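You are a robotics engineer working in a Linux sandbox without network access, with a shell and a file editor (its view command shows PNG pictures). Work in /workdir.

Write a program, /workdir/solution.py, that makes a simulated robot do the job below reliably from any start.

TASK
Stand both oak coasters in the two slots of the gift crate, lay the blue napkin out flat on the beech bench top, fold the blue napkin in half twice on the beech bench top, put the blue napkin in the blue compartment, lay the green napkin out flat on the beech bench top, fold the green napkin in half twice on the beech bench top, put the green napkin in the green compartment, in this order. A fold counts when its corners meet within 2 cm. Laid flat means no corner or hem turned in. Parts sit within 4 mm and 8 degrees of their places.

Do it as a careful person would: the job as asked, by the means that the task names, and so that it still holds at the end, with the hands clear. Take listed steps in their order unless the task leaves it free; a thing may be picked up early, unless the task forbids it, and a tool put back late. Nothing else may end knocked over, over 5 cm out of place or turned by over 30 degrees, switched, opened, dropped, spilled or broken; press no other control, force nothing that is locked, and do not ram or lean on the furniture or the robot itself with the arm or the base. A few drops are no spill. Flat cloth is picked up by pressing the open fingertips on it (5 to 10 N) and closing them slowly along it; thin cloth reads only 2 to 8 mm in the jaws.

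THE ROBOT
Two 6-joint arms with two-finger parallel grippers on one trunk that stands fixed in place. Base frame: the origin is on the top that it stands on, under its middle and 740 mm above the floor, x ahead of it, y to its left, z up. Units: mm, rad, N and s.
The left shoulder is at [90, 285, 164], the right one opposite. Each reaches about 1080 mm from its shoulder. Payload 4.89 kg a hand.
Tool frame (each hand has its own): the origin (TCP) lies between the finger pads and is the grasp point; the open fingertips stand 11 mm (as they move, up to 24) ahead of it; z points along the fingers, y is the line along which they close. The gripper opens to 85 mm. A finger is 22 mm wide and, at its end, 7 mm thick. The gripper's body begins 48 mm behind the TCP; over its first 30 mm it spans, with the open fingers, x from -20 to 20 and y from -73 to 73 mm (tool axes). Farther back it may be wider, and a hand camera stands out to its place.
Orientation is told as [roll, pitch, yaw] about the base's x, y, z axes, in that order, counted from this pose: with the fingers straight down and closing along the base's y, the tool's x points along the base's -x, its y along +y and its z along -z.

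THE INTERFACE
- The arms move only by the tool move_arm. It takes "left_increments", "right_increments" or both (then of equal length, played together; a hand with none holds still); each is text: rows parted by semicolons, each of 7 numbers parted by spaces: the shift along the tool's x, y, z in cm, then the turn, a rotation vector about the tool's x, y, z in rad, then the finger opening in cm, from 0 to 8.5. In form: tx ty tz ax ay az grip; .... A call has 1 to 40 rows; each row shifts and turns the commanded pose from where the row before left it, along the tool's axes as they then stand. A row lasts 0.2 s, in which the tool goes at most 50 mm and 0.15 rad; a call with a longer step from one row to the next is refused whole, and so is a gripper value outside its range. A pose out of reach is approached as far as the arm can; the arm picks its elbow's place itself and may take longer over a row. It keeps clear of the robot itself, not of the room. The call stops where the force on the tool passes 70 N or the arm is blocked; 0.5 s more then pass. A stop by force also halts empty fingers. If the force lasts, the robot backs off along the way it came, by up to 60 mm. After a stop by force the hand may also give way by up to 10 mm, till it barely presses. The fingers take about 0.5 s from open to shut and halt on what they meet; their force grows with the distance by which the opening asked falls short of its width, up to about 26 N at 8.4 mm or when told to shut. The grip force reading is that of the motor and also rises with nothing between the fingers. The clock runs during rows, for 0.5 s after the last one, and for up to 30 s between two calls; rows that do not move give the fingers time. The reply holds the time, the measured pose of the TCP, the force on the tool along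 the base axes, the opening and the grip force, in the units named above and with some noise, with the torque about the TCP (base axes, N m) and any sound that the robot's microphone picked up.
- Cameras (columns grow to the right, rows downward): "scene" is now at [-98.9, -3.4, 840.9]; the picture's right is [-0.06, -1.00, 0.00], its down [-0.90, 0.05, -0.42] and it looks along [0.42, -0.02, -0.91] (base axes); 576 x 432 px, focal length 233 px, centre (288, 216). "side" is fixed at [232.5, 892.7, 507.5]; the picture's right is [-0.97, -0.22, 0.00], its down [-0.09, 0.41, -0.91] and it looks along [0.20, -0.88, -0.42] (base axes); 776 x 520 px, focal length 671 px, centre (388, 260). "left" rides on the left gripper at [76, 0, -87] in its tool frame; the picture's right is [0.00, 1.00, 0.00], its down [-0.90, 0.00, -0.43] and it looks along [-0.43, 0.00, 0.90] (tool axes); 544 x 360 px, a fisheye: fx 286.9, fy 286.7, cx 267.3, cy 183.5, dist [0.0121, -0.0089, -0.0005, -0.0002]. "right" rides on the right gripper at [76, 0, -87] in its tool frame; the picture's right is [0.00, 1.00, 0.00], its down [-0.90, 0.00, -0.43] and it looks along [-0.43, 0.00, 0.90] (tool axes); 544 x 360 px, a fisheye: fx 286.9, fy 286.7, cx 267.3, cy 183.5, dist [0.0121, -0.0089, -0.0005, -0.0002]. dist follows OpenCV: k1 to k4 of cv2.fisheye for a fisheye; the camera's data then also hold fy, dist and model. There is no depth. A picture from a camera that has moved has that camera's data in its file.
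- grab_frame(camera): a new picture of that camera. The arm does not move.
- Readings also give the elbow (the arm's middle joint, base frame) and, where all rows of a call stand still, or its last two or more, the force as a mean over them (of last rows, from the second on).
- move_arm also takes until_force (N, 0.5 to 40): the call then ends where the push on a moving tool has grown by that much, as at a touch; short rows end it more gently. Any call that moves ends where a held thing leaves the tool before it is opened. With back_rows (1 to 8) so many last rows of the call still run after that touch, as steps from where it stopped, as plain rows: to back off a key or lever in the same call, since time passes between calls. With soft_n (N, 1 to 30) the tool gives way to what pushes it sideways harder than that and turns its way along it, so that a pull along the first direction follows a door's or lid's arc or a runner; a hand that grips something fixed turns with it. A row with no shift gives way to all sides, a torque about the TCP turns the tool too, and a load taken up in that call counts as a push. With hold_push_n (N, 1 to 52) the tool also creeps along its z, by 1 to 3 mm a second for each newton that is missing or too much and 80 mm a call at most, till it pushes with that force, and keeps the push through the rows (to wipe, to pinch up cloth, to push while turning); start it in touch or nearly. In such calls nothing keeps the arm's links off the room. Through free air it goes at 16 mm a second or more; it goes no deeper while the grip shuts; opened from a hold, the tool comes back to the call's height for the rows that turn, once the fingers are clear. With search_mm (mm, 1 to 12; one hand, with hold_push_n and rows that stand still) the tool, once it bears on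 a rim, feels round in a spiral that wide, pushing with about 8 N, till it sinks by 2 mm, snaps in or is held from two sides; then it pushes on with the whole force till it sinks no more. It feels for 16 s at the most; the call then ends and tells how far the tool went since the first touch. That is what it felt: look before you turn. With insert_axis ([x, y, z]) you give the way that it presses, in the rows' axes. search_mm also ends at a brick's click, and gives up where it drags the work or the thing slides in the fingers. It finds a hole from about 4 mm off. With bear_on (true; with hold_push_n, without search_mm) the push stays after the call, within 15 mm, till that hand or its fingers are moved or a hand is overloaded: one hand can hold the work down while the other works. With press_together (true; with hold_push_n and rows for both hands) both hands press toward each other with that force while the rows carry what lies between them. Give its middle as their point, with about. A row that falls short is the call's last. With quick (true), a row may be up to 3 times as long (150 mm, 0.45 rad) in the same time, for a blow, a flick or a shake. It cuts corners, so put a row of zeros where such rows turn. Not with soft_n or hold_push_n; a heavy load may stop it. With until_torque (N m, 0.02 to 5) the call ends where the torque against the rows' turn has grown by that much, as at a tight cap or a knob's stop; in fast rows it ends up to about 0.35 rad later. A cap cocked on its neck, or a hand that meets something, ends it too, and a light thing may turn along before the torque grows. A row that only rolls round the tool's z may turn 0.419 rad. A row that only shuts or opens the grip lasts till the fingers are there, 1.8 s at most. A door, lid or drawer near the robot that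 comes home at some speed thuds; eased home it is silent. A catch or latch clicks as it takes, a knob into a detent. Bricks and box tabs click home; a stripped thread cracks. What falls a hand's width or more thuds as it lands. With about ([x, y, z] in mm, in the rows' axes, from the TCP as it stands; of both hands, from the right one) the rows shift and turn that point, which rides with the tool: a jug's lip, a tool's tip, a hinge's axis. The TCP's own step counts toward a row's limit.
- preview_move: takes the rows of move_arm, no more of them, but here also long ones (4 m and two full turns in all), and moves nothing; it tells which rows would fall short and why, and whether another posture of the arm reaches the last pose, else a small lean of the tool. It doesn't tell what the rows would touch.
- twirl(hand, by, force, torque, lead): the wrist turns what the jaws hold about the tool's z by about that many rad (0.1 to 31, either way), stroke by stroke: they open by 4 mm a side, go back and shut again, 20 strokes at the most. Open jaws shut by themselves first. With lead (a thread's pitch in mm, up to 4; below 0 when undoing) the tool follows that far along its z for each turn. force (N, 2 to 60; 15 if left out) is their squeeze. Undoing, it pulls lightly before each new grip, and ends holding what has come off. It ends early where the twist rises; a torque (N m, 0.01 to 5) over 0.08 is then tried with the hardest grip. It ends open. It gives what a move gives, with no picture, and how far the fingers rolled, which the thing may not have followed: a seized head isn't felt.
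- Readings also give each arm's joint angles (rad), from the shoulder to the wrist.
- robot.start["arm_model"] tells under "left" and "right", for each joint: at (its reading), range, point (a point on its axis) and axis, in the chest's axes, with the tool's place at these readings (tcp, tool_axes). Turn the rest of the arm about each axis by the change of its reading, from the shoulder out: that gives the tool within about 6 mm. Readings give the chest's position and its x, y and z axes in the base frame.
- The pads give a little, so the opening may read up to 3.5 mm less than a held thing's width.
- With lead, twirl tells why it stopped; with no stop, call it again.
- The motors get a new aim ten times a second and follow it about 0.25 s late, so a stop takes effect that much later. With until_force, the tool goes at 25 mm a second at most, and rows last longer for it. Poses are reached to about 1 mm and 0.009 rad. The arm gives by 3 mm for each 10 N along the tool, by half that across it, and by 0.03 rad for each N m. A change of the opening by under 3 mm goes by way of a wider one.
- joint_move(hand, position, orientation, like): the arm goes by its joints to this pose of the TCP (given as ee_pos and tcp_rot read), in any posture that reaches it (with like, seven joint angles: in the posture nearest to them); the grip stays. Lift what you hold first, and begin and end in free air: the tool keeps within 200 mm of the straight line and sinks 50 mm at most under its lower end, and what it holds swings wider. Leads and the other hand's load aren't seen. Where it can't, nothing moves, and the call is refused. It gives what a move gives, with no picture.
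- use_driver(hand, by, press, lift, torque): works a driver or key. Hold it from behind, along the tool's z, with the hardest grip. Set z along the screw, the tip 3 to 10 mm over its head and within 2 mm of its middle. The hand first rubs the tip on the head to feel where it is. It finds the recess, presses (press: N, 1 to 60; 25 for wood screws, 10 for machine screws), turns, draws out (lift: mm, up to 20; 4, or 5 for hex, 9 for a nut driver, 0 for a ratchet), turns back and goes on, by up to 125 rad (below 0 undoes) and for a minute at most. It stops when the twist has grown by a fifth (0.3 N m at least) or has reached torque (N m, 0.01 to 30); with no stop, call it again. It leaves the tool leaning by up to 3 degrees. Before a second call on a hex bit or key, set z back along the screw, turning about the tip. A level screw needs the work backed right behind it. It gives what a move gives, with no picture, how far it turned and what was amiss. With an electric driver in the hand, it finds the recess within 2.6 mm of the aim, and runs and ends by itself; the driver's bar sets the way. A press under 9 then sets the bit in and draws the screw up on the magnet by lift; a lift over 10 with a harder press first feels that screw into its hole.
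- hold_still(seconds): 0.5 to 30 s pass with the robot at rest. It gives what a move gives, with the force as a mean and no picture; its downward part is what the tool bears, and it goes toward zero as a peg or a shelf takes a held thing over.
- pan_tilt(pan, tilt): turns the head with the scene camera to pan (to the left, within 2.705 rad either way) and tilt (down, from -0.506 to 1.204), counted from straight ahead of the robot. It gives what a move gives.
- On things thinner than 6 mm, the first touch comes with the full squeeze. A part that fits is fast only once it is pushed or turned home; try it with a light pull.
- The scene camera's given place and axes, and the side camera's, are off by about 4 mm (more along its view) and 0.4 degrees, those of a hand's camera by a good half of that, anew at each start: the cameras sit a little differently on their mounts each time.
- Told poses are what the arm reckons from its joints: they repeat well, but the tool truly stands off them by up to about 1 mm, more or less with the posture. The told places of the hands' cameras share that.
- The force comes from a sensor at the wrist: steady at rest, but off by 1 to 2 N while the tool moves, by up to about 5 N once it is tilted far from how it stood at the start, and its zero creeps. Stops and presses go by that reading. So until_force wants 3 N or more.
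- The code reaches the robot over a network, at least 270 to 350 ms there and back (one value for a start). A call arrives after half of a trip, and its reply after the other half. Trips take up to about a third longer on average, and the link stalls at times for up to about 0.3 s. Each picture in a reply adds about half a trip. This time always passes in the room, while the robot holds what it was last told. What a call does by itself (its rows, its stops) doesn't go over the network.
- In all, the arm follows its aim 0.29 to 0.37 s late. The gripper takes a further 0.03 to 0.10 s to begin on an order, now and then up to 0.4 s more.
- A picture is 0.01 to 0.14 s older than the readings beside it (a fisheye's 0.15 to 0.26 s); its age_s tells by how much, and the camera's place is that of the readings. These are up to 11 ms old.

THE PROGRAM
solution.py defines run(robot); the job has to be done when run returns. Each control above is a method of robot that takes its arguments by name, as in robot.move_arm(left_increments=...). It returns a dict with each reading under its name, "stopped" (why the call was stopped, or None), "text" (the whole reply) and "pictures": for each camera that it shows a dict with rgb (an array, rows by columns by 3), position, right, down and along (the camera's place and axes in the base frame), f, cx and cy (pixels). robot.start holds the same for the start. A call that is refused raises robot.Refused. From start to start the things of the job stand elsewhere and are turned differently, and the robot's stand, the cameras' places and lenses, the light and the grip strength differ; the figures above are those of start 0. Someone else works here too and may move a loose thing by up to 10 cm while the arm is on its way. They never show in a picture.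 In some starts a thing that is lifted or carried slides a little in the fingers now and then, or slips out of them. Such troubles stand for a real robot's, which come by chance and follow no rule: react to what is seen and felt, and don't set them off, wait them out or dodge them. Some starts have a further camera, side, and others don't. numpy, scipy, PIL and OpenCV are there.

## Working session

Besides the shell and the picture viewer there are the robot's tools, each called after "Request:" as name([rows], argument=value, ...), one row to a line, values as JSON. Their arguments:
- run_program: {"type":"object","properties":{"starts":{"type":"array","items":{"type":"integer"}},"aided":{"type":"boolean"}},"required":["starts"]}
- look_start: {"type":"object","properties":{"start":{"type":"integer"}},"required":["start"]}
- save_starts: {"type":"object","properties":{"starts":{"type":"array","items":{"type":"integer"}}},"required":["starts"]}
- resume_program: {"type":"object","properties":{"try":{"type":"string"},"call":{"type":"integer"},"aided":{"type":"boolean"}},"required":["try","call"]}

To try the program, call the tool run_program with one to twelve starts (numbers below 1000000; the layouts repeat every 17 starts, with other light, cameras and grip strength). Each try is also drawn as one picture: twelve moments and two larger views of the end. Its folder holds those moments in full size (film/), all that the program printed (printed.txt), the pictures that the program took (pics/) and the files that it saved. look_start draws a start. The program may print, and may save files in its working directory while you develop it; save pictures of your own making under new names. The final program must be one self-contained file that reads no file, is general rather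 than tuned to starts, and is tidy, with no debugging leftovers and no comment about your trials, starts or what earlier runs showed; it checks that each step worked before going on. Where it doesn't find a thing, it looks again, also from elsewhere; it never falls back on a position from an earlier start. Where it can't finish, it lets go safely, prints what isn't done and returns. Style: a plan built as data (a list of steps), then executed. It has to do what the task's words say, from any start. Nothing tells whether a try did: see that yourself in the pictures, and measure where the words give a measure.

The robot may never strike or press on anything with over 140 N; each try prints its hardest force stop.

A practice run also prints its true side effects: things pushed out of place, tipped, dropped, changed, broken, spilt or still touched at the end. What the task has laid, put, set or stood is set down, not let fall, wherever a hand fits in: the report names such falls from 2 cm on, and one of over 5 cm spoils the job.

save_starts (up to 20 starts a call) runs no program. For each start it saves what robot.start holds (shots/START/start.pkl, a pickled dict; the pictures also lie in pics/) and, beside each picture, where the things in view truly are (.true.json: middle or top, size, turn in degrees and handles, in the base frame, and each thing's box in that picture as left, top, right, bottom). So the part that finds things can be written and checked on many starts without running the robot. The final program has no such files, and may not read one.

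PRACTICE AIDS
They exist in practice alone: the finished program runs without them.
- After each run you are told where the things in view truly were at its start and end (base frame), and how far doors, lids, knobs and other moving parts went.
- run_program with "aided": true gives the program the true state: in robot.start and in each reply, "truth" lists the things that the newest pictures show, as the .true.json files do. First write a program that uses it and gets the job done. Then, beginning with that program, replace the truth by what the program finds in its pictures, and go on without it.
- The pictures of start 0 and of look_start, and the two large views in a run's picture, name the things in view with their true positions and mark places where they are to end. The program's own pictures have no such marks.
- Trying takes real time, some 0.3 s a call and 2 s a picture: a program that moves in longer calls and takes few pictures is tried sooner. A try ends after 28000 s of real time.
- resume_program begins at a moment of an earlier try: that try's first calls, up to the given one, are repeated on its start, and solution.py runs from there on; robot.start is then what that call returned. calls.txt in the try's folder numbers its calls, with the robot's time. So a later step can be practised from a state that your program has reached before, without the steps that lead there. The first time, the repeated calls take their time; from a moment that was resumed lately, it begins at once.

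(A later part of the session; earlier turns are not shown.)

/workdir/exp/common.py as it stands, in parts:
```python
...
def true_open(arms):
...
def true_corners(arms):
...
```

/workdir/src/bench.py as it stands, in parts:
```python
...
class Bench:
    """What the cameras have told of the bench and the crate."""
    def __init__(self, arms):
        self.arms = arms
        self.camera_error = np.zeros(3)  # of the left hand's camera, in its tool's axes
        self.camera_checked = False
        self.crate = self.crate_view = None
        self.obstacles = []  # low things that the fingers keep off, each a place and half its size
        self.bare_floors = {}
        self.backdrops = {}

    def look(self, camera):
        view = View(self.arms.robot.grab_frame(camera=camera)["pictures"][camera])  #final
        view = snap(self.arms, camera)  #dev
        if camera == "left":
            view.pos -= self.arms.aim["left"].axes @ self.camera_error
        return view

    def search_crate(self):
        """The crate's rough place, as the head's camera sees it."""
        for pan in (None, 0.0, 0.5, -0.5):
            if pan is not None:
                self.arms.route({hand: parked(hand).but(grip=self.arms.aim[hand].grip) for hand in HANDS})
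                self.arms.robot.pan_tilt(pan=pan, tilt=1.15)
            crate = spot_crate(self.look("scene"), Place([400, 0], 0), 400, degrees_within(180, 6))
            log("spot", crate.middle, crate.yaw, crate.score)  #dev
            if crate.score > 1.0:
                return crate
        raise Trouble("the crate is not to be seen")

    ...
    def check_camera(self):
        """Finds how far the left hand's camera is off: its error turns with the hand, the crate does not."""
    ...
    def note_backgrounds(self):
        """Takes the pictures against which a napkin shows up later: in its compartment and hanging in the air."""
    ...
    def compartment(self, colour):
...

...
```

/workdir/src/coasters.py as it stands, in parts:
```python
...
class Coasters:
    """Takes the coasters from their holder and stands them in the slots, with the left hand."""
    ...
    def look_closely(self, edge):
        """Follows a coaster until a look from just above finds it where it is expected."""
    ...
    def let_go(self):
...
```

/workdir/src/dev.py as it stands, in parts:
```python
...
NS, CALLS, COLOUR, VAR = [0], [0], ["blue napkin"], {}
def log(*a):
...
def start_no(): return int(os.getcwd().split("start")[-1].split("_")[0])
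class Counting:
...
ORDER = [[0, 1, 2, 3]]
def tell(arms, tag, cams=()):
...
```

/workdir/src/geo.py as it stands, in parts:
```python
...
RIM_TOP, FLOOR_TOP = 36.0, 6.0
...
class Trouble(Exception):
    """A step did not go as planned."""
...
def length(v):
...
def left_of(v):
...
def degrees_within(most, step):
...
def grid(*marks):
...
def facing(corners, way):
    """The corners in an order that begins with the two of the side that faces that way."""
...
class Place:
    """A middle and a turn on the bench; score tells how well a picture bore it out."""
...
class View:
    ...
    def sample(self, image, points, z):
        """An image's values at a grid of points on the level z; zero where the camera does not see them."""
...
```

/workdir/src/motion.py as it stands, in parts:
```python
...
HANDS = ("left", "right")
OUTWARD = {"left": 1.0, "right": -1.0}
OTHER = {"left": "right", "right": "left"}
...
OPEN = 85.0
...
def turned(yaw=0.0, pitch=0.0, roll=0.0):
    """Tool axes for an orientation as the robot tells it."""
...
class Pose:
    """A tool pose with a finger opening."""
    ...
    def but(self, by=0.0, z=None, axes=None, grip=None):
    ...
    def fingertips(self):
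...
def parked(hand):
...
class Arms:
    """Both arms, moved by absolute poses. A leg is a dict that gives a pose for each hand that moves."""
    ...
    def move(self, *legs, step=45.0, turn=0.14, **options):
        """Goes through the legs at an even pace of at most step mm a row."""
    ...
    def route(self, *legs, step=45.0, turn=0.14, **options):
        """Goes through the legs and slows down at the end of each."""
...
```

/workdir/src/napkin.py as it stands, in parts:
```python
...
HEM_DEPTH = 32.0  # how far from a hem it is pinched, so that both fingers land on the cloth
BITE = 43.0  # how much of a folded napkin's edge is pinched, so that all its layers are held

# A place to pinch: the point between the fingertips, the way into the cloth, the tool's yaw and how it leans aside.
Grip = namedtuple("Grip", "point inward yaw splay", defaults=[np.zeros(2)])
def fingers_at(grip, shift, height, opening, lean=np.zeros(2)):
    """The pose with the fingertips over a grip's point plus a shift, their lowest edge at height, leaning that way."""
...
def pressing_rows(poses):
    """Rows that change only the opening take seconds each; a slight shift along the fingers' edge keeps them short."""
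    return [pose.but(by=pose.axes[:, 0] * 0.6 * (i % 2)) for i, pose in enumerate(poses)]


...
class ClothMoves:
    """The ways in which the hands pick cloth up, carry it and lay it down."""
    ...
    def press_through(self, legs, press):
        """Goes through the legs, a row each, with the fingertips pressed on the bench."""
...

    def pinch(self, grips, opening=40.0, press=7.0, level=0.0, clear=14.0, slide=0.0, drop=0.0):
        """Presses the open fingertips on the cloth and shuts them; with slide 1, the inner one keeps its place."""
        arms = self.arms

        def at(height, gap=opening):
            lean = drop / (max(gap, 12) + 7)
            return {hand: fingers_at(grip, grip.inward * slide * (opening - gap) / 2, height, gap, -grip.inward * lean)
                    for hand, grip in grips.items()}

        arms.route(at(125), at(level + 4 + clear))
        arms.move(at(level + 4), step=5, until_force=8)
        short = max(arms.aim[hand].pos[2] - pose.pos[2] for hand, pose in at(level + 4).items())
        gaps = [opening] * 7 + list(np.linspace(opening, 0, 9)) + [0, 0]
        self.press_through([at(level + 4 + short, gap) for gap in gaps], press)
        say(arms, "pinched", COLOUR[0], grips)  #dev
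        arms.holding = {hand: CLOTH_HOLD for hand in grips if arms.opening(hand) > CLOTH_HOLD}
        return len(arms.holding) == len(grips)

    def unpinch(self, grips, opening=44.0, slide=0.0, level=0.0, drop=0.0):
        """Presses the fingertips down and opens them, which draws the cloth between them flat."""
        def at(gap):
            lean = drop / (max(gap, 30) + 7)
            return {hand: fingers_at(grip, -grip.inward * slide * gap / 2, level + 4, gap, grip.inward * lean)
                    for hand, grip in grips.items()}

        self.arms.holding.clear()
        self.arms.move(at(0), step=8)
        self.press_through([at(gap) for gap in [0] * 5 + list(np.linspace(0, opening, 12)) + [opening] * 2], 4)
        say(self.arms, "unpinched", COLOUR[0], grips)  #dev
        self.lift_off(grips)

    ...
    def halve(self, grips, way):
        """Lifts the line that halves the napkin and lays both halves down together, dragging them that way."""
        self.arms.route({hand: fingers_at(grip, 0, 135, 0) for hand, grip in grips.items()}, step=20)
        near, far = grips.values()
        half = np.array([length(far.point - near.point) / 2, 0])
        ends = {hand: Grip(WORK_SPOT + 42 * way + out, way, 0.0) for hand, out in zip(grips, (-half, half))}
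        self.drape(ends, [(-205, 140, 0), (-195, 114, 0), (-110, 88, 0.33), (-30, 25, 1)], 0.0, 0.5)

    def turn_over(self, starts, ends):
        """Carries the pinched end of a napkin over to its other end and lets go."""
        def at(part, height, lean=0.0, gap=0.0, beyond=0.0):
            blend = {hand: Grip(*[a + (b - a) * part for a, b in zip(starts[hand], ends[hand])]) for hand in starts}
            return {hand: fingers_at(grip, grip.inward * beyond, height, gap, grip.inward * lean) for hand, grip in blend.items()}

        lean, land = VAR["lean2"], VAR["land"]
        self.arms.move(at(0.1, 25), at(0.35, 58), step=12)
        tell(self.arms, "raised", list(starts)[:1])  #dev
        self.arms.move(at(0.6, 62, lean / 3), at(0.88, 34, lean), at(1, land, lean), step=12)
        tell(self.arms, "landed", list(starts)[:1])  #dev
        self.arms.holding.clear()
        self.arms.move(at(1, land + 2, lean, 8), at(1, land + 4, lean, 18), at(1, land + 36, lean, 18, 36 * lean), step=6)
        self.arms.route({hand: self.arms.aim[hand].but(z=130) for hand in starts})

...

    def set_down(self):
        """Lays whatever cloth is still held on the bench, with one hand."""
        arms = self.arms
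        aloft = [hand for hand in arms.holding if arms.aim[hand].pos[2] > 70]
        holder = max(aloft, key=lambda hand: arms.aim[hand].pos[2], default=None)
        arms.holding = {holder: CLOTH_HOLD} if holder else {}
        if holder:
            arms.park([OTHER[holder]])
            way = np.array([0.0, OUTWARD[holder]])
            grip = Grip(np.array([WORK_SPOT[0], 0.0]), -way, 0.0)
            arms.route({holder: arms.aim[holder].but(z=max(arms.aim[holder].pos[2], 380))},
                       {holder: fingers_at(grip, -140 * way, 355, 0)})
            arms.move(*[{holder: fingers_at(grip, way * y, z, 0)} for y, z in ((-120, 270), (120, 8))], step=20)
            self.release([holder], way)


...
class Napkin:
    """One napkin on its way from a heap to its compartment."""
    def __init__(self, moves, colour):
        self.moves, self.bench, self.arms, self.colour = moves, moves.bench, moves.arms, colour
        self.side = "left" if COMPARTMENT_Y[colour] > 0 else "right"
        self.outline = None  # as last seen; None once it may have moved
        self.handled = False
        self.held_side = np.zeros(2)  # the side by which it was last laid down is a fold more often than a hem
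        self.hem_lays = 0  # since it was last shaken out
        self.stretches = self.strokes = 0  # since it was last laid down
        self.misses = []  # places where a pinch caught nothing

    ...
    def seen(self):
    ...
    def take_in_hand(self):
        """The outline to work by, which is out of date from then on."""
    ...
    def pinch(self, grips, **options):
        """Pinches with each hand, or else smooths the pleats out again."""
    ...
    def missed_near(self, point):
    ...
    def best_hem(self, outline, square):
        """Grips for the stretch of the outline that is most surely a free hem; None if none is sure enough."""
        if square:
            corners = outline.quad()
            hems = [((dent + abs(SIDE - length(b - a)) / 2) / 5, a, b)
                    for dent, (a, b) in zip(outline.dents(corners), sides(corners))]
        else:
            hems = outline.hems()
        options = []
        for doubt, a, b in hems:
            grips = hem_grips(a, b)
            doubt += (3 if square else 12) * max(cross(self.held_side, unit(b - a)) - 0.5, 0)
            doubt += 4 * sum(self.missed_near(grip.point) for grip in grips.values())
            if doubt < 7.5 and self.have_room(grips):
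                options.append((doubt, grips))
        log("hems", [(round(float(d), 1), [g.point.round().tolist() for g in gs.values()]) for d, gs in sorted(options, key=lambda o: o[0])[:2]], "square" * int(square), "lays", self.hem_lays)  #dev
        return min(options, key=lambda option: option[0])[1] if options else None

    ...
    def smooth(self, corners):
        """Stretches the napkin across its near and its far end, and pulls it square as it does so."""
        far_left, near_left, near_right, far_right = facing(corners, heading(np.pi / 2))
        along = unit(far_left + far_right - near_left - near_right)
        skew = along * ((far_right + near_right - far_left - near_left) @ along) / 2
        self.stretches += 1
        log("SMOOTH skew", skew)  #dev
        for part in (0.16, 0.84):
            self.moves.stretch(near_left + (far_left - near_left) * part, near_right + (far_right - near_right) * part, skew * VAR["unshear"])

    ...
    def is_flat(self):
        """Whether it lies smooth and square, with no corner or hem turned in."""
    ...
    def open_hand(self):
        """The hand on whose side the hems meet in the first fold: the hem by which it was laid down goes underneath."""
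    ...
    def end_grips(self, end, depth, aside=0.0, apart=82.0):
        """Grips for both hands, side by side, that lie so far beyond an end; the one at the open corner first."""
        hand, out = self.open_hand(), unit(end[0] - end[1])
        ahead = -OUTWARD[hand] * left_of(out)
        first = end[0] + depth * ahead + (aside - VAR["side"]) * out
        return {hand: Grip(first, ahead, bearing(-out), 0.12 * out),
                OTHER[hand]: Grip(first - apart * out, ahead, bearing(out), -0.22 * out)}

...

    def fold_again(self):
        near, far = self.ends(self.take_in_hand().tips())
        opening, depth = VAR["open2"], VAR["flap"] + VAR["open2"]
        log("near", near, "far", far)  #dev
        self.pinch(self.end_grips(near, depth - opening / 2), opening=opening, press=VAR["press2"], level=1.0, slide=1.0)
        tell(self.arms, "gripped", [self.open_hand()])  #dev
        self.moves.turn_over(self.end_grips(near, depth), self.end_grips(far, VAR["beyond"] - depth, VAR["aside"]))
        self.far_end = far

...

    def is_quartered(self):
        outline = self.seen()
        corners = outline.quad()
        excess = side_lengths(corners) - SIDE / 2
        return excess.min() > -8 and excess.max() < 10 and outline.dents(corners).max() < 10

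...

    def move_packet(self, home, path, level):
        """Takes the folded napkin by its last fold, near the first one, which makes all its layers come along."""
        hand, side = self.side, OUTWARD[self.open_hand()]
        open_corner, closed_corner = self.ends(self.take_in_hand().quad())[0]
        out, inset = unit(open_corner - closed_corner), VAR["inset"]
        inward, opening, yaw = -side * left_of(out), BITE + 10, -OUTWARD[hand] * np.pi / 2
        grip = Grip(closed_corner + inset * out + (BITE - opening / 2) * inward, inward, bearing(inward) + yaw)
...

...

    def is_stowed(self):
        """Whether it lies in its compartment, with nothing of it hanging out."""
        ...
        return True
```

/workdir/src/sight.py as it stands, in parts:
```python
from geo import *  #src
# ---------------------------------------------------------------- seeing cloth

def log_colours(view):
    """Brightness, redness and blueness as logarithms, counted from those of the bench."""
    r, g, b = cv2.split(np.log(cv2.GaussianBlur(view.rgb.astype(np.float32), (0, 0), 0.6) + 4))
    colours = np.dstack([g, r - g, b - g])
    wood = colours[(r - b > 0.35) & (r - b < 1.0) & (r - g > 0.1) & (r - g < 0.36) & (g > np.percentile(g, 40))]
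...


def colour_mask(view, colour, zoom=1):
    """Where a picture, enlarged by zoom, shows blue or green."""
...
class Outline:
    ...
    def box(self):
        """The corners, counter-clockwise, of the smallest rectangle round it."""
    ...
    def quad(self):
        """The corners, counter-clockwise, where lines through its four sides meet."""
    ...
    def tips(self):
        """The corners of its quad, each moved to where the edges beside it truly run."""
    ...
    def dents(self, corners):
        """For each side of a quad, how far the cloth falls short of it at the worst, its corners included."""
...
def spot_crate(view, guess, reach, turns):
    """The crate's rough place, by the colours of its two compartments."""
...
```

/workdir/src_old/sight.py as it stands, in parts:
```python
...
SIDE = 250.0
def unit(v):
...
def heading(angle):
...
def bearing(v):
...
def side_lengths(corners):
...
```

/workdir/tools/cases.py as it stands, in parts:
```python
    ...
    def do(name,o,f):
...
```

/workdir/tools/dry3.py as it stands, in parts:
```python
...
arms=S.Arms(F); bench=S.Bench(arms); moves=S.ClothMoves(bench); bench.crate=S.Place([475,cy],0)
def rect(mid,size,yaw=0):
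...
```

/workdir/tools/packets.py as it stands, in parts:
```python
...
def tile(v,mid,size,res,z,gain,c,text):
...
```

View /workdir/view/a.png

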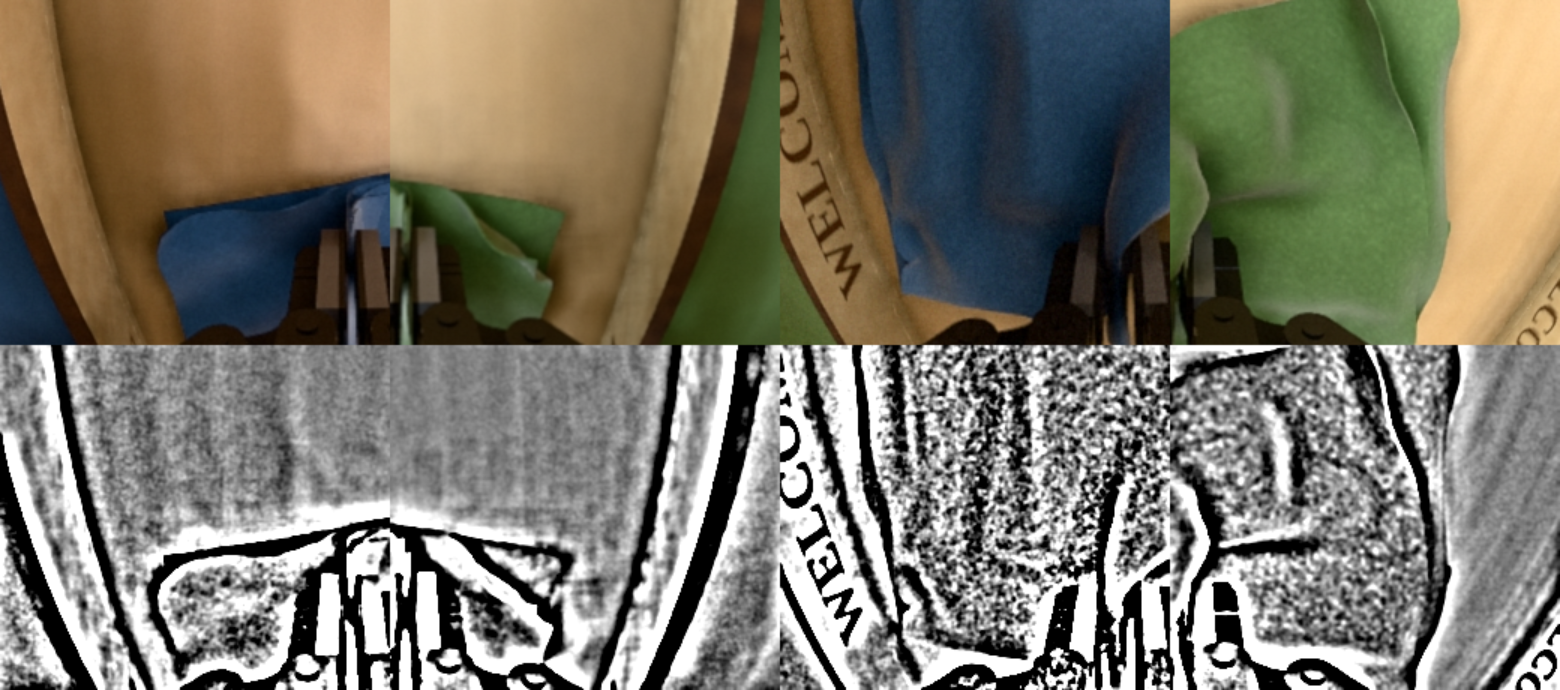

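```bash
cd /workdir
python3 - <<'EOF'
import re
p='/workdir/src/sight.py'; s=open(p).read()
s=s.replace('''def log_colours(view):''','''def white_balance(view):
    """Gains for red, green and blue that give the wood in a picture its usual colour."""
    logs = np.log(view.rgb.reshape(-1, 3) + 4.0)
    tints = logs - logs[:, 1:2]
    wood = (tints[:, 0] > 0.02) & (tints[:, 2] < -0.08) & (logs[:, 1] > np.percentile(logs[:, 1], 40)) & (logs.max(1) < np.log(254))
    return np.exp(WOOD_TINT - np.median(tints[wood], axis=0)) if wood.mean() > 0.05 else None


def log_colours(view):''',1)
s=s.replace('''seeing cloth

''','''seeing cloth

WOOD_TINT = np.array([0.22, 0.0, -0.34])


''',1)
open(p,'w').write(s)

p='/workdir/src/bench.py'; s=open(p).read()
s=s.replace('''        self.camera_checked = False
''','''        self.camera_checked = False
        self.gains = {}  # of each hand's camera, against its colour cast
''',1)
s=s.replace('''            view.pos -= self.arms.aim["left"].axes @ self.camera_error
        return view
''','''            view.pos -= self.arms.aim["left"].axes @ self.camera_error
        if camera in HANDS and self.gains.get(camera) is None and view.axes[2, 2] < -0.85:
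            self.gains[camera] = white_balance(view)
            log("gains", camera, None if self.gains[camera] is None else self.gains[camera].round(2).tolist())  #dev
        if self.gains.get(camera) is not None:
            view.rgb = np.where(view.rgb.max(-1, keepdims=True) < 252, view.rgb * self.gains[camera], view.rgb)
        return view
''',1)
s=s.replace('''        """The crate's rough place, as the head's camera sees it."""
        for pan in (None, 0.0, 0.5, -0.5):
            if pan is not None:
                self.arms.route({hand: parked(hand).but(grip=self.arms.aim[hand].grip) for hand in HANDS})
                self.arms.robot.pan_tilt(pan=pan, tilt=1.15)
            crate = spot_crate(self.look("scene"), Place([400, 0], 0), 400, degrees_within(180, 6))
''','''        """The crate's rough place, as the head's camera sees it, or else the left hand's from high up."""
        for camera, pan in (("scene", None), ("scene", 0.0), ("left", None), ("scene", 0.5), ("scene", -0.5)):
            aside = {hand: parked(hand).but(grip=self.arms.aim[hand].grip) for hand in HANDS}
            if camera == "left":
                self.arms.route(aside, {"left": Pose([480, -30, 380], turned(), aside["left"].grip)})
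            if pan is not None:
                self.arms.route(aside)
                self.arms.robot.pan_tilt(pan=pan, tilt=1.15)
            crate = spot_crate(self.look(camera), Place([400, 0], 0), 400, degrees_within(180, 6))
''',1)
open(p,'w').write(s)

p='/workdir/src/napkin.py'; s=open(p).read()
s=s.replace('''BITE = 43.0  # how much of a folded napkin's edge is pinched, so that all its layers are held
''','''END_DEPTH = 45.0  # how much of a halved napkin's end is pinched to fold it again
OVERSHOOT = 8.0  # how far that end is carried past the other one; its crease draws it back
''',1)
s=s.replace("pose.axes[:, 0] * 0.6 * (i % 2)","pose.axes[:, 0] * 1.1 * (i % 2)")
s=s.replace("clear=14.0, slide=0.0, drop=0.0):\n        \"\"\"Presses the open","clear=14.0, slide=0.0, drop=0.0, shut=0.0):\n        \"\"\"Presses the open",1)
s=s.replace("list(np.linspace(opening, 0, 9)) + [0, 0]","list(np.linspace(opening, shut, 9)) + [shut] * 2",1)
s=s.replace("WORK_SPOT + 42 * way + out","WORK_SPOT - [6, 0] + 42 * way + out",1)
a=s.index("    def turn_over(self"); b=s.index("    def set_down(self")
s=s[:a]+'''    def turn_over(self, starts, ends, is_all_held):
        """Carries the pinched end of a napkin over to its other end and lets go; puts it back if a layer stays behind."""
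        def at(part, height, lean=0.0, gap=0.0, beyond=0.0):
            blend = {hand: Grip(*[a + (b - a) * part for a, b in zip(starts[hand], ends[hand])]) for hand in starts}
            return {hand: fingers_at(grip, grip.inward * beyond, height, gap, grip.inward * lean) for hand, grip in blend.items()}

        lean = 0.3
        self.arms.move(at(0.1, 25), at(0.35, 58), step=12)
        tell(self.arms, "raised")  #dev
        if not is_all_held():
            self.arms.move(at(0.08, 25), at(0, 10), step=12)
            self.unpinch(starts, END_DEPTH + 6, slide=1.0, level=1.0)
            raise Trouble("the lower layer did not come along")
        self.arms.move(at(0.6, 62, lean / 3), at(0.88, 34, lean), at(1, 12, lean), step=12)
        self.arms.holding.clear()
        self.arms.move(at(1, 14, lean, 8), at(1, 16, lean, 18), at(1, 48, lean, 18, 36 * lean), step=6)
        self.arms.route({hand: self.arms.aim[hand].but(z=130) for hand in starts})

    def smooth_down(self, grips, reach):
        """Pins a folded napkin with one finger of each hand and sweeps the other ones out over its end."""
        self.arms.route(*[{hand: fingers_at(grip, 0, height, 0) for hand, grip in grips.items()} for height in (130, 30)])
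        self.unpinch(grips, reach, slide=1.0, level=5.0, drop=4.0)

    def carry(self, hand, start, end, bite, level):
        """Lifts a folded napkin by the edge that is pinched and draws it down over the far rim of its compartment."""
        shut = self.arms.aim[hand].grip

        def at(grip, back, height):
            return {hand: fingers_at(grip, grip.inward * back, height, shut)}

        tail = SIDE / 2 + 2 - bite
        rim = tail + 27
        opens = [self.arms.opening(hand)]  #dev
        for point in ((0, 3), (0, 8), (1, 15), (3, 25)): self.arms.move(at(start, *point), step=6); opens.append(self.arms.opening(hand))  #dev
        self.arms.move(at(start, 3, 25), at(start, 25, 80), at(start, 45, 135), step=12)
        opens.append(self.arms.opening(hand))  #dev
        self.arms.route(at(start, 55, 225), at(end, rim + 54, 225), step=30)
        tell(self.arms, "hanging", [hand]); log("OPENS", opens + [self.arms.opening(hand)])  #dev
        self.arms.route(at(end, rim + 54, tail + 76), step=30)
        path = [(rim + 50, RIM_TOP + tail - 5), (rim - 30, RIM_TOP + 0.62 * tail), (35, 48), (10, 22), (0, level + 7)]
        self.arms.move(*[at(end, *point) for point in path], step=12)
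        self.unpinch({hand: end}, bite - 6, slide=1.0, level=level + 2)

'''+s[b:]
s=s.replace('''        def at(gap):
            lean = drop / (max(gap, 30) + 7)''','''        shut = min(self.arms.aim[hand].grip for hand in grips)

        def at(gap):
            lean = drop / (max(gap, 30) + 7)''',1)
s=s.replace('''        self.arms.move(at(0), step=8)
        self.press_through([at(gap) for gap in [0] * 5 + list(np.linspace(0, opening, 12)) + [opening] * 2], 4)''','''        self.arms.move(at(shut), step=8)
        self.press_through([at(gap) for gap in [shut] * 5 + list(np.linspace(shut, opening, 12)) + [opening] * 2], 4)''',1)
s=s.replace('skew * VAR["unshear"]','0.4 * skew')
s=s.replace("doubt += 4 * sum(self.missed_near(grip.point) for grip in grips.values())","doubt += 1.5 * max(self.missed_near(grip.point) for grip in grips.values()) ** 2",1)
s=s.replace('(aside - VAR["side"]) * out','(aside - 20) * out')
a=s.index("    def fold_again(self"); b=s.index("    def is_quartered(self")
s=s[:a]+'''    def is_all_held(self):
        """Whether no layer of the end that is raised lies behind on the bench."""
        hand = self.open_hand()
        view, hold = self.bench.look(hand), self.arms.aim[hand].fingertips()[:2]
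        behind = hold + grid(np.arange(-110.0, -20.0, 2.0), np.arange(-70.0, 71.0, 2.0))
        log("behind", 4 * view.sample(colour_mask(view, self.colour), behind, 5.0).sum())  #dev
        return 4 * view.sample(colour_mask(view, self.colour), behind, 5.0).sum() < 120

    def fold_again(self):
        near, far = self.ends(self.take_in_hand().tips())
        deeper, inset = [(0, 0), (4, -6), (-3, -3)][self.second_folds % 3]
        depth, opening = END_DEPTH + deeper, END_DEPTH - 5
        self.second_folds += 1
        log("near", near, "far", far)  #dev
        self.pinch(self.end_grips(near, depth - opening / 2, inset), opening=opening, press=8.0, level=1.0, slide=1.0)
        ends = self.end_grips(far, VAR.get("beyond", OVERSHOOT) - depth, inset + 2)
        self.moves.turn_over(self.end_grips(near, depth, inset), ends, self.is_all_held)
        grips = self.end_grips(far, VAR.get("beyond", OVERSHOOT) - 88)
        self.moves.smooth_down({hand: grip._replace(inward=-grip.inward) for hand, grip in grips.items()}, 84.0)

    def is_halved(self):
        outline = self.seen()
        corners = facing(outline.quad(), heading(-np.pi / 2))
        shortfall = np.tile([SIDE, SIDE / 2], 2) - side_lengths(corners)
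        excess = side_lengths(facing(outline.box(), heading(-np.pi / 2)))[:2] - [SIDE, SIDE / 2]
        log("halved?", shortfall, excess, outline.dents(corners))  #dev
        return shortfall.max() < 13 and (excess < [11, 5.5]).all() and outline.dents(corners).max() < 9.5

'''+s[b:]
s=s.replace('''        self.misses = []  # places''','''        self.second_folds = 0
        self.misses = []  # places''',1)
a=s.index("    def move_packet(self"); b=s.index("    def is_stowed(self")
s=s[:a]+'''    def look_closely(self, corner, out):
        """Two close views of the corner at which the folded napkin's four corners lie."""
        hand = self.open_hand()
        for beyond in (-25, 34):
            self.arms.route({hand: Pose([*(corner + beyond * out), 115], turned(bearing(-out)), OPEN), OTHER[hand]: parked(OTHER[hand])})
            self.bench.look(hand)
        self.arms.route({hand: self.arms.aim[hand].but(z=200)})

    def stow(self, home=None, level=FLOOR_TOP):
        """Takes the folded napkin by the middle of its last fold and lays it into its compartment."""
        hand, home, bite = self.side, home or self.bench.compartment(self.colour), VAR["bite"]
        _, _, left, right = facing(self.take_in_hand().quad(), heading(0))
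        inward, opening, yaw = left_of(unit(right - left)), bite + 10, -OUTWARD[hand] * np.pi / 2
        grip = Grip((left + right) / 2 + (bite - opening / 2) * inward, inward, bearing(inward) + yaw)
        self.arms.route({OTHER[hand]: parked(OTHER[hand])})
        self.pinch({hand: grip}, opening=opening, press=9.0, clear=25.0, slide=1.0, drop=2.6, shut=VAR["shut"])
        tell(self.arms, "regripped", [hand])  #dev
        start = grip._replace(point=grip.point + inward * (opening - VAR["shut"]) / 2)
        self.moves.carry(hand, start, Grip(home.at([bite - 70, 0]), heading(home.yaw), home.yaw + yaw), bite, level)

'''+s[b:]
open(p,'w').write(s)
EOF
grep -n "VAR\|BITE" src/napkin.py; cat tools/dry3.py tools/cases.py
```

```text
559:        ends = self.end_grips(far, VAR.get("beyond", OVERSHOOT) - depth, inset + 2)
561:        grips = self.end_grips(far, VAR.get("beyond", OVERSHOOT) - 88)
590:        hand, home, bite = self.side, home or self.bench.compartment(self.colour), VAR["bite"]
595:        self.pinch({hand: grip}, opening=opening, press=9.0, clear=25.0, slide=1.0, drop=2.6, shut=VAR["shut"])
597:        start = grip._replace(point=grip.point + inward * (opening - VAR["shut"]) / 2)
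import sys,os,re
# dry3.py [crate y]: runs each napkin action on a fake robot with made-up outlines; tells rows that are out of reach
src=open('/workdir/tools/dry2.py').read()
cy=float(sys.argv[1]) if len(sys.argv)>1 else 25.0
sys.argv=['x','8','018_start8']
exec(src[:src.index("F=Fake()")])
F=Fake(); S.shot=lambda *a,**k:None
S.variant(int(os.environ.get("K",0))) if hasattr(S,"variant") else S.VAR.update(S.BASE)
exec(os.environ.get('V',''))
arms=S.Arms(F); bench=S.Bench(arms); moves=S.ClothMoves(bench); bench.crate=S.Place([475,cy],0)
def rect(mid,size,yaw=0):
    c=S.Place(mid,yaw).at(np.array([[1,1],[-1,1],[-1,-1],[1,-1]])*np.array(size)/2)
    return S.Outline(np.vstack([np.linspace(a,b,100)[:-1] for a,b in S.sides(c)]))
look=lambda: arms.route({"left":S.Pose([272,0,300],S.turned(0,0.15),85),"right":S.parked("right")})
exec(open(os.environ.get('CASES','/workdir/tools/cases.py')).read())
S.tell=lambda *a,**k:None
def eared(mid,k):
    c=S.Place(mid,0).at(np.array([[1,1],[-1,1],[-1,-1],[1,-1]])*125.0); a=c[k]; pts=list(c); pts[k:k+1]=[a+S.unit(c[k-1]-a)*20,a+S.unit(c[(k+1)%4]-a)*20]
    return S.Outline(np.vstack([np.linspace(a,b,100)[:-1] for a,b in S.sides(np.array(pts))]))
for colour,s in (("blue",1),("green",-1)):
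    nap=S.Napkin(moves,colour); nap.held_side=np.array([0,-s*1.0])
    def do(name,o,f):
        look(); t=F.r['t']; nap.outline=o; print('--',colour,name,f(),'%.0f s'%(F.r['t']-t))
    for k in (1,2): do('stroke',eared([220,-70*s],k),lambda:nap.stroke_a_corner(nap.outline))
    do('smooth',rect([228,-65*s],[250,250],0.03),lambda:nap.smooth(nap.outline.quad()))
    do('flat',rect([228,-65*s],[250,250],0.03),nap.is_flat)
    do('f1',rect([228,-65*s],[250,250],0.13),nap.fold_once)
    do('f2',rect([228,20*s],[250,123],0.02),nap.fold_again)
    do('iron',None,nap.iron)
    for side in ("left","right"):
        nap.side=side
        do('settle',rect([290,20*s],[120,125],0.05),nap.settle)
        if side==("left" if colour=="green" else "right"): do('stow',rect([225,0],[120,125],0.05),nap.stow)
```

```bash
cd /workdir; cat > exp/e55.py <<'EOF'
BASE = dict(shots=True, bite=43.0, shut=0.0, beyond=8.0)
TRIALS = [dict(bite=55.0), dict(bite=43.0, shut=7.0), dict(bite=29.0), dict(bite=55.0, shut=7.0), dict(bite=43.0)]
def order_corners(arms, nap):
    c = true_corners(arms); m = c.mean(0); s = OUTWARD[nap.open_hand()]
    ORDER[0] = sorted(range(4), key=lambda i: (c[i, 0] > m[0], s * c[i, 1] > s * m[1]))
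def run(robot):
    st = start_no(); robot = Counting(robot); VAR.update(BASE); count = [st % 12 * 2]
    arms = Arms(robot); bench = Bench(arms); moves = ClothMoves(bench); coasters = Coasters(bench)
    now = lambda: arms.reply["t"]
    def act(nap, text, f, look=True):
        log("ACT", text, "napkin t", now(), "call", CALLS[0]); ok = True
        try: f()
        except (Trouble, robot.Refused) as e:
            log("TROUBLE", e); let_go(arms, coasters, moves); ok = False
        nap.outline = None
        if look: nap.seen()
        return ok
    def close(nap, home=None):
        s = OUTWARD[nap.open_hand()]
        corner = home.at([57, 62 * s]) if home else nap.ends(nap.seen().quad())[1][0]
        nap.look_closely(corner, unit(np.array([1.0, s])))
    def trial():
        VAR.update(bite=43.0, shut=0.0); VAR.update(TRIALS[count[0] % 5]); count[0] += 1; log("TRIAL", VAR["bite"], VAR["shut"])
    def fold(nap, until):
        while now() < until:
            while now() < until:
                act(nap, "lay", nap.open_up)
                if nap.is_flat(): log("DONE napkin"); break
            if true_open(arms) < 0.85: return False
            order_corners(arms, nap); tell(arms, "flat"); log("open hand", nap.open_hand())
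            act(nap, "fold", nap.fold_once); tell(arms, "halved"); log("is_halved", nap.is_halved())
            c = true_corners(arms)[ORDER[0]]
            if max(length(c[0] - c[1]), length(c[2] - c[3])) > 24: log("REDO"); continue
            for _ in range(3):
                if act(nap, "fold again", nap.fold_again):
                    tell(arms, "quartered"); log("is_quartered", nap.is_quartered())
                    if 0.18 < true_open(arms) < 0.33: return True
                    break
                tell(arms, "halved"); log("is_halved", nap.is_halved())
                if not 0.42 < true_open(arms) < 0.58: break
            log("REDO")
        return False
    try:
        bench.check_camera(); bench.note_backgrounds()
        for colour, again in (("blue", False), ("green", False), ("green", True)):
            if now() > 700: break
            VAR["beyond"] = [6.0, 12.0][(st + (colour == "green")) % 2]
            log("VAR", colour, {"beyond": VAR["beyond"]})
            if not again: nap = Napkin(moves, colour); nap.seen()
            if not fold(nap, min(now() + 400, 830)): break
            close(nap)
            for k in range(0 if again else 2 if colour == "blue" else 3):
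                if now() > 880 or not 0.17 < true_open(arms) < 0.36: break
                trial(); act(nap, "settle", lambda: nap.stow(Place([291, -15 * OUTWARD[nap.open_hand()]], 0), 0.0)); tell(arms, "moved"); close(nap)
            if colour == "blue" or again:
                trial(); ok = act(nap, "put", nap.stow, False); close(nap, bench.compartment(colour)); done = nap.is_stowed(); tell(arms, "stowed"); log("is_stowed", done)
                if not ok: break
    except Exception: log("CRASH", traceback.format_exc()[-900:]); print("crash")
EOF
python3 tools/build.py exp/e55.py
python3 - <<'EOF'
s=open('/workdir/tools/cases.py').read()
a=s.index("    do('f2'")
s=s[:a]+'''    nap.is_all_held=lambda:True
    for k in range(3): do('f2',rect([222,20*s],[252,123],0.02*k-0.02),nap.fold_again)
    do('f2 mirrored',rect([222,-20*s],[252,123],0.0),nap.fold_again)
    nap.is_all_held=lambda:False
    def f2():
        try: nap.fold_again()
        except S.Trouble as e: return e
    do('f2 back',rect([222,20*s],[250,123],0.02),f2)
    bench.look=lambda cam:None
    for h in (1,-1):
        nap.held_side=np.array([0,-h*1.0]); o=S.OUTWARD[nap.open_hand()]
        do('close',None,lambda:nap.look_closely(np.array([350,40.*o]),S.unit(np.array([1.,o]))))
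        do('close home',None,lambda:nap.look_closely(bench.compartment(colour).at([57,62*o]),S.unit(np.array([1.,o]))))
    for bite in (29.,55.):
        S.VAR.update(bite=bite,shut=7.0)
        do('settle',rect([285,20*s],[120,125],0.05),lambda:nap.stow(S.Place([291,15],0),0.0))
        do('stow',rect([285,-15],[120,125],0.05),nap.stow)
'''
open('/workdir/tools/cases.py','w').write(s)
EOF
python3 tools/dry3.py 25 2>&1 | tail -60 | cut -c1-200;  python3 tools/dry3.py -125 2>&1 | grep -v "^--" | cut -c1-200 | tail
```

```text
built 1645 lines
-- blue stroke True 15 s
-- blue stroke True 14 s
-- blue smooth None 24 s
-- blue flat True 0 s
-- blue f1 None 26 s
-- blue f2 None 32 s
-- blue f2 None 32 s
-- blue f2 None 32 s
-- blue f2 mirrored None 32 s
-- blue f2 back the lower layer did not come along 24 s
-- blue close None 8 s
-- blue close home None 8 s
-- blue close None 6 s
-- blue close home None 6 s
-- blue settle None 40 s
-- blue stow None 41 s
-- blue settle None 39 s
-- blue stow None 40 s
-- green stroke True 14 s
-- green stroke True 14 s
-- green smooth None 24 s
-- green flat True 0 s
-- green f1 None 26 s
-- green f2 None 32 s
-- green f2 None 32 s
-- green f2 None 32 s
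-- green f2 mirrored None 32 s
-- green f2 back the lower layer did not come along 24 s
-- green close None 8 s
-- green close home None 8 s
-- green close None 6 s
-- green close home None 6 s
-- green settle None 39 s
-- green stow None 41 s
-- green settle None 39 s
-- green stow None 40 s
```

```bash
cd /workdir; sed -i 's/if now() > 700: break/if now() > 790: break/; s/min(now() + 400, 830)/min(now() + 400, 900)/' exp/e55.py; python3 tools/build.py exp/e55.py; cp src/napkin.py src_old/napkin_055.py
```

```text
built 1645 lines
```

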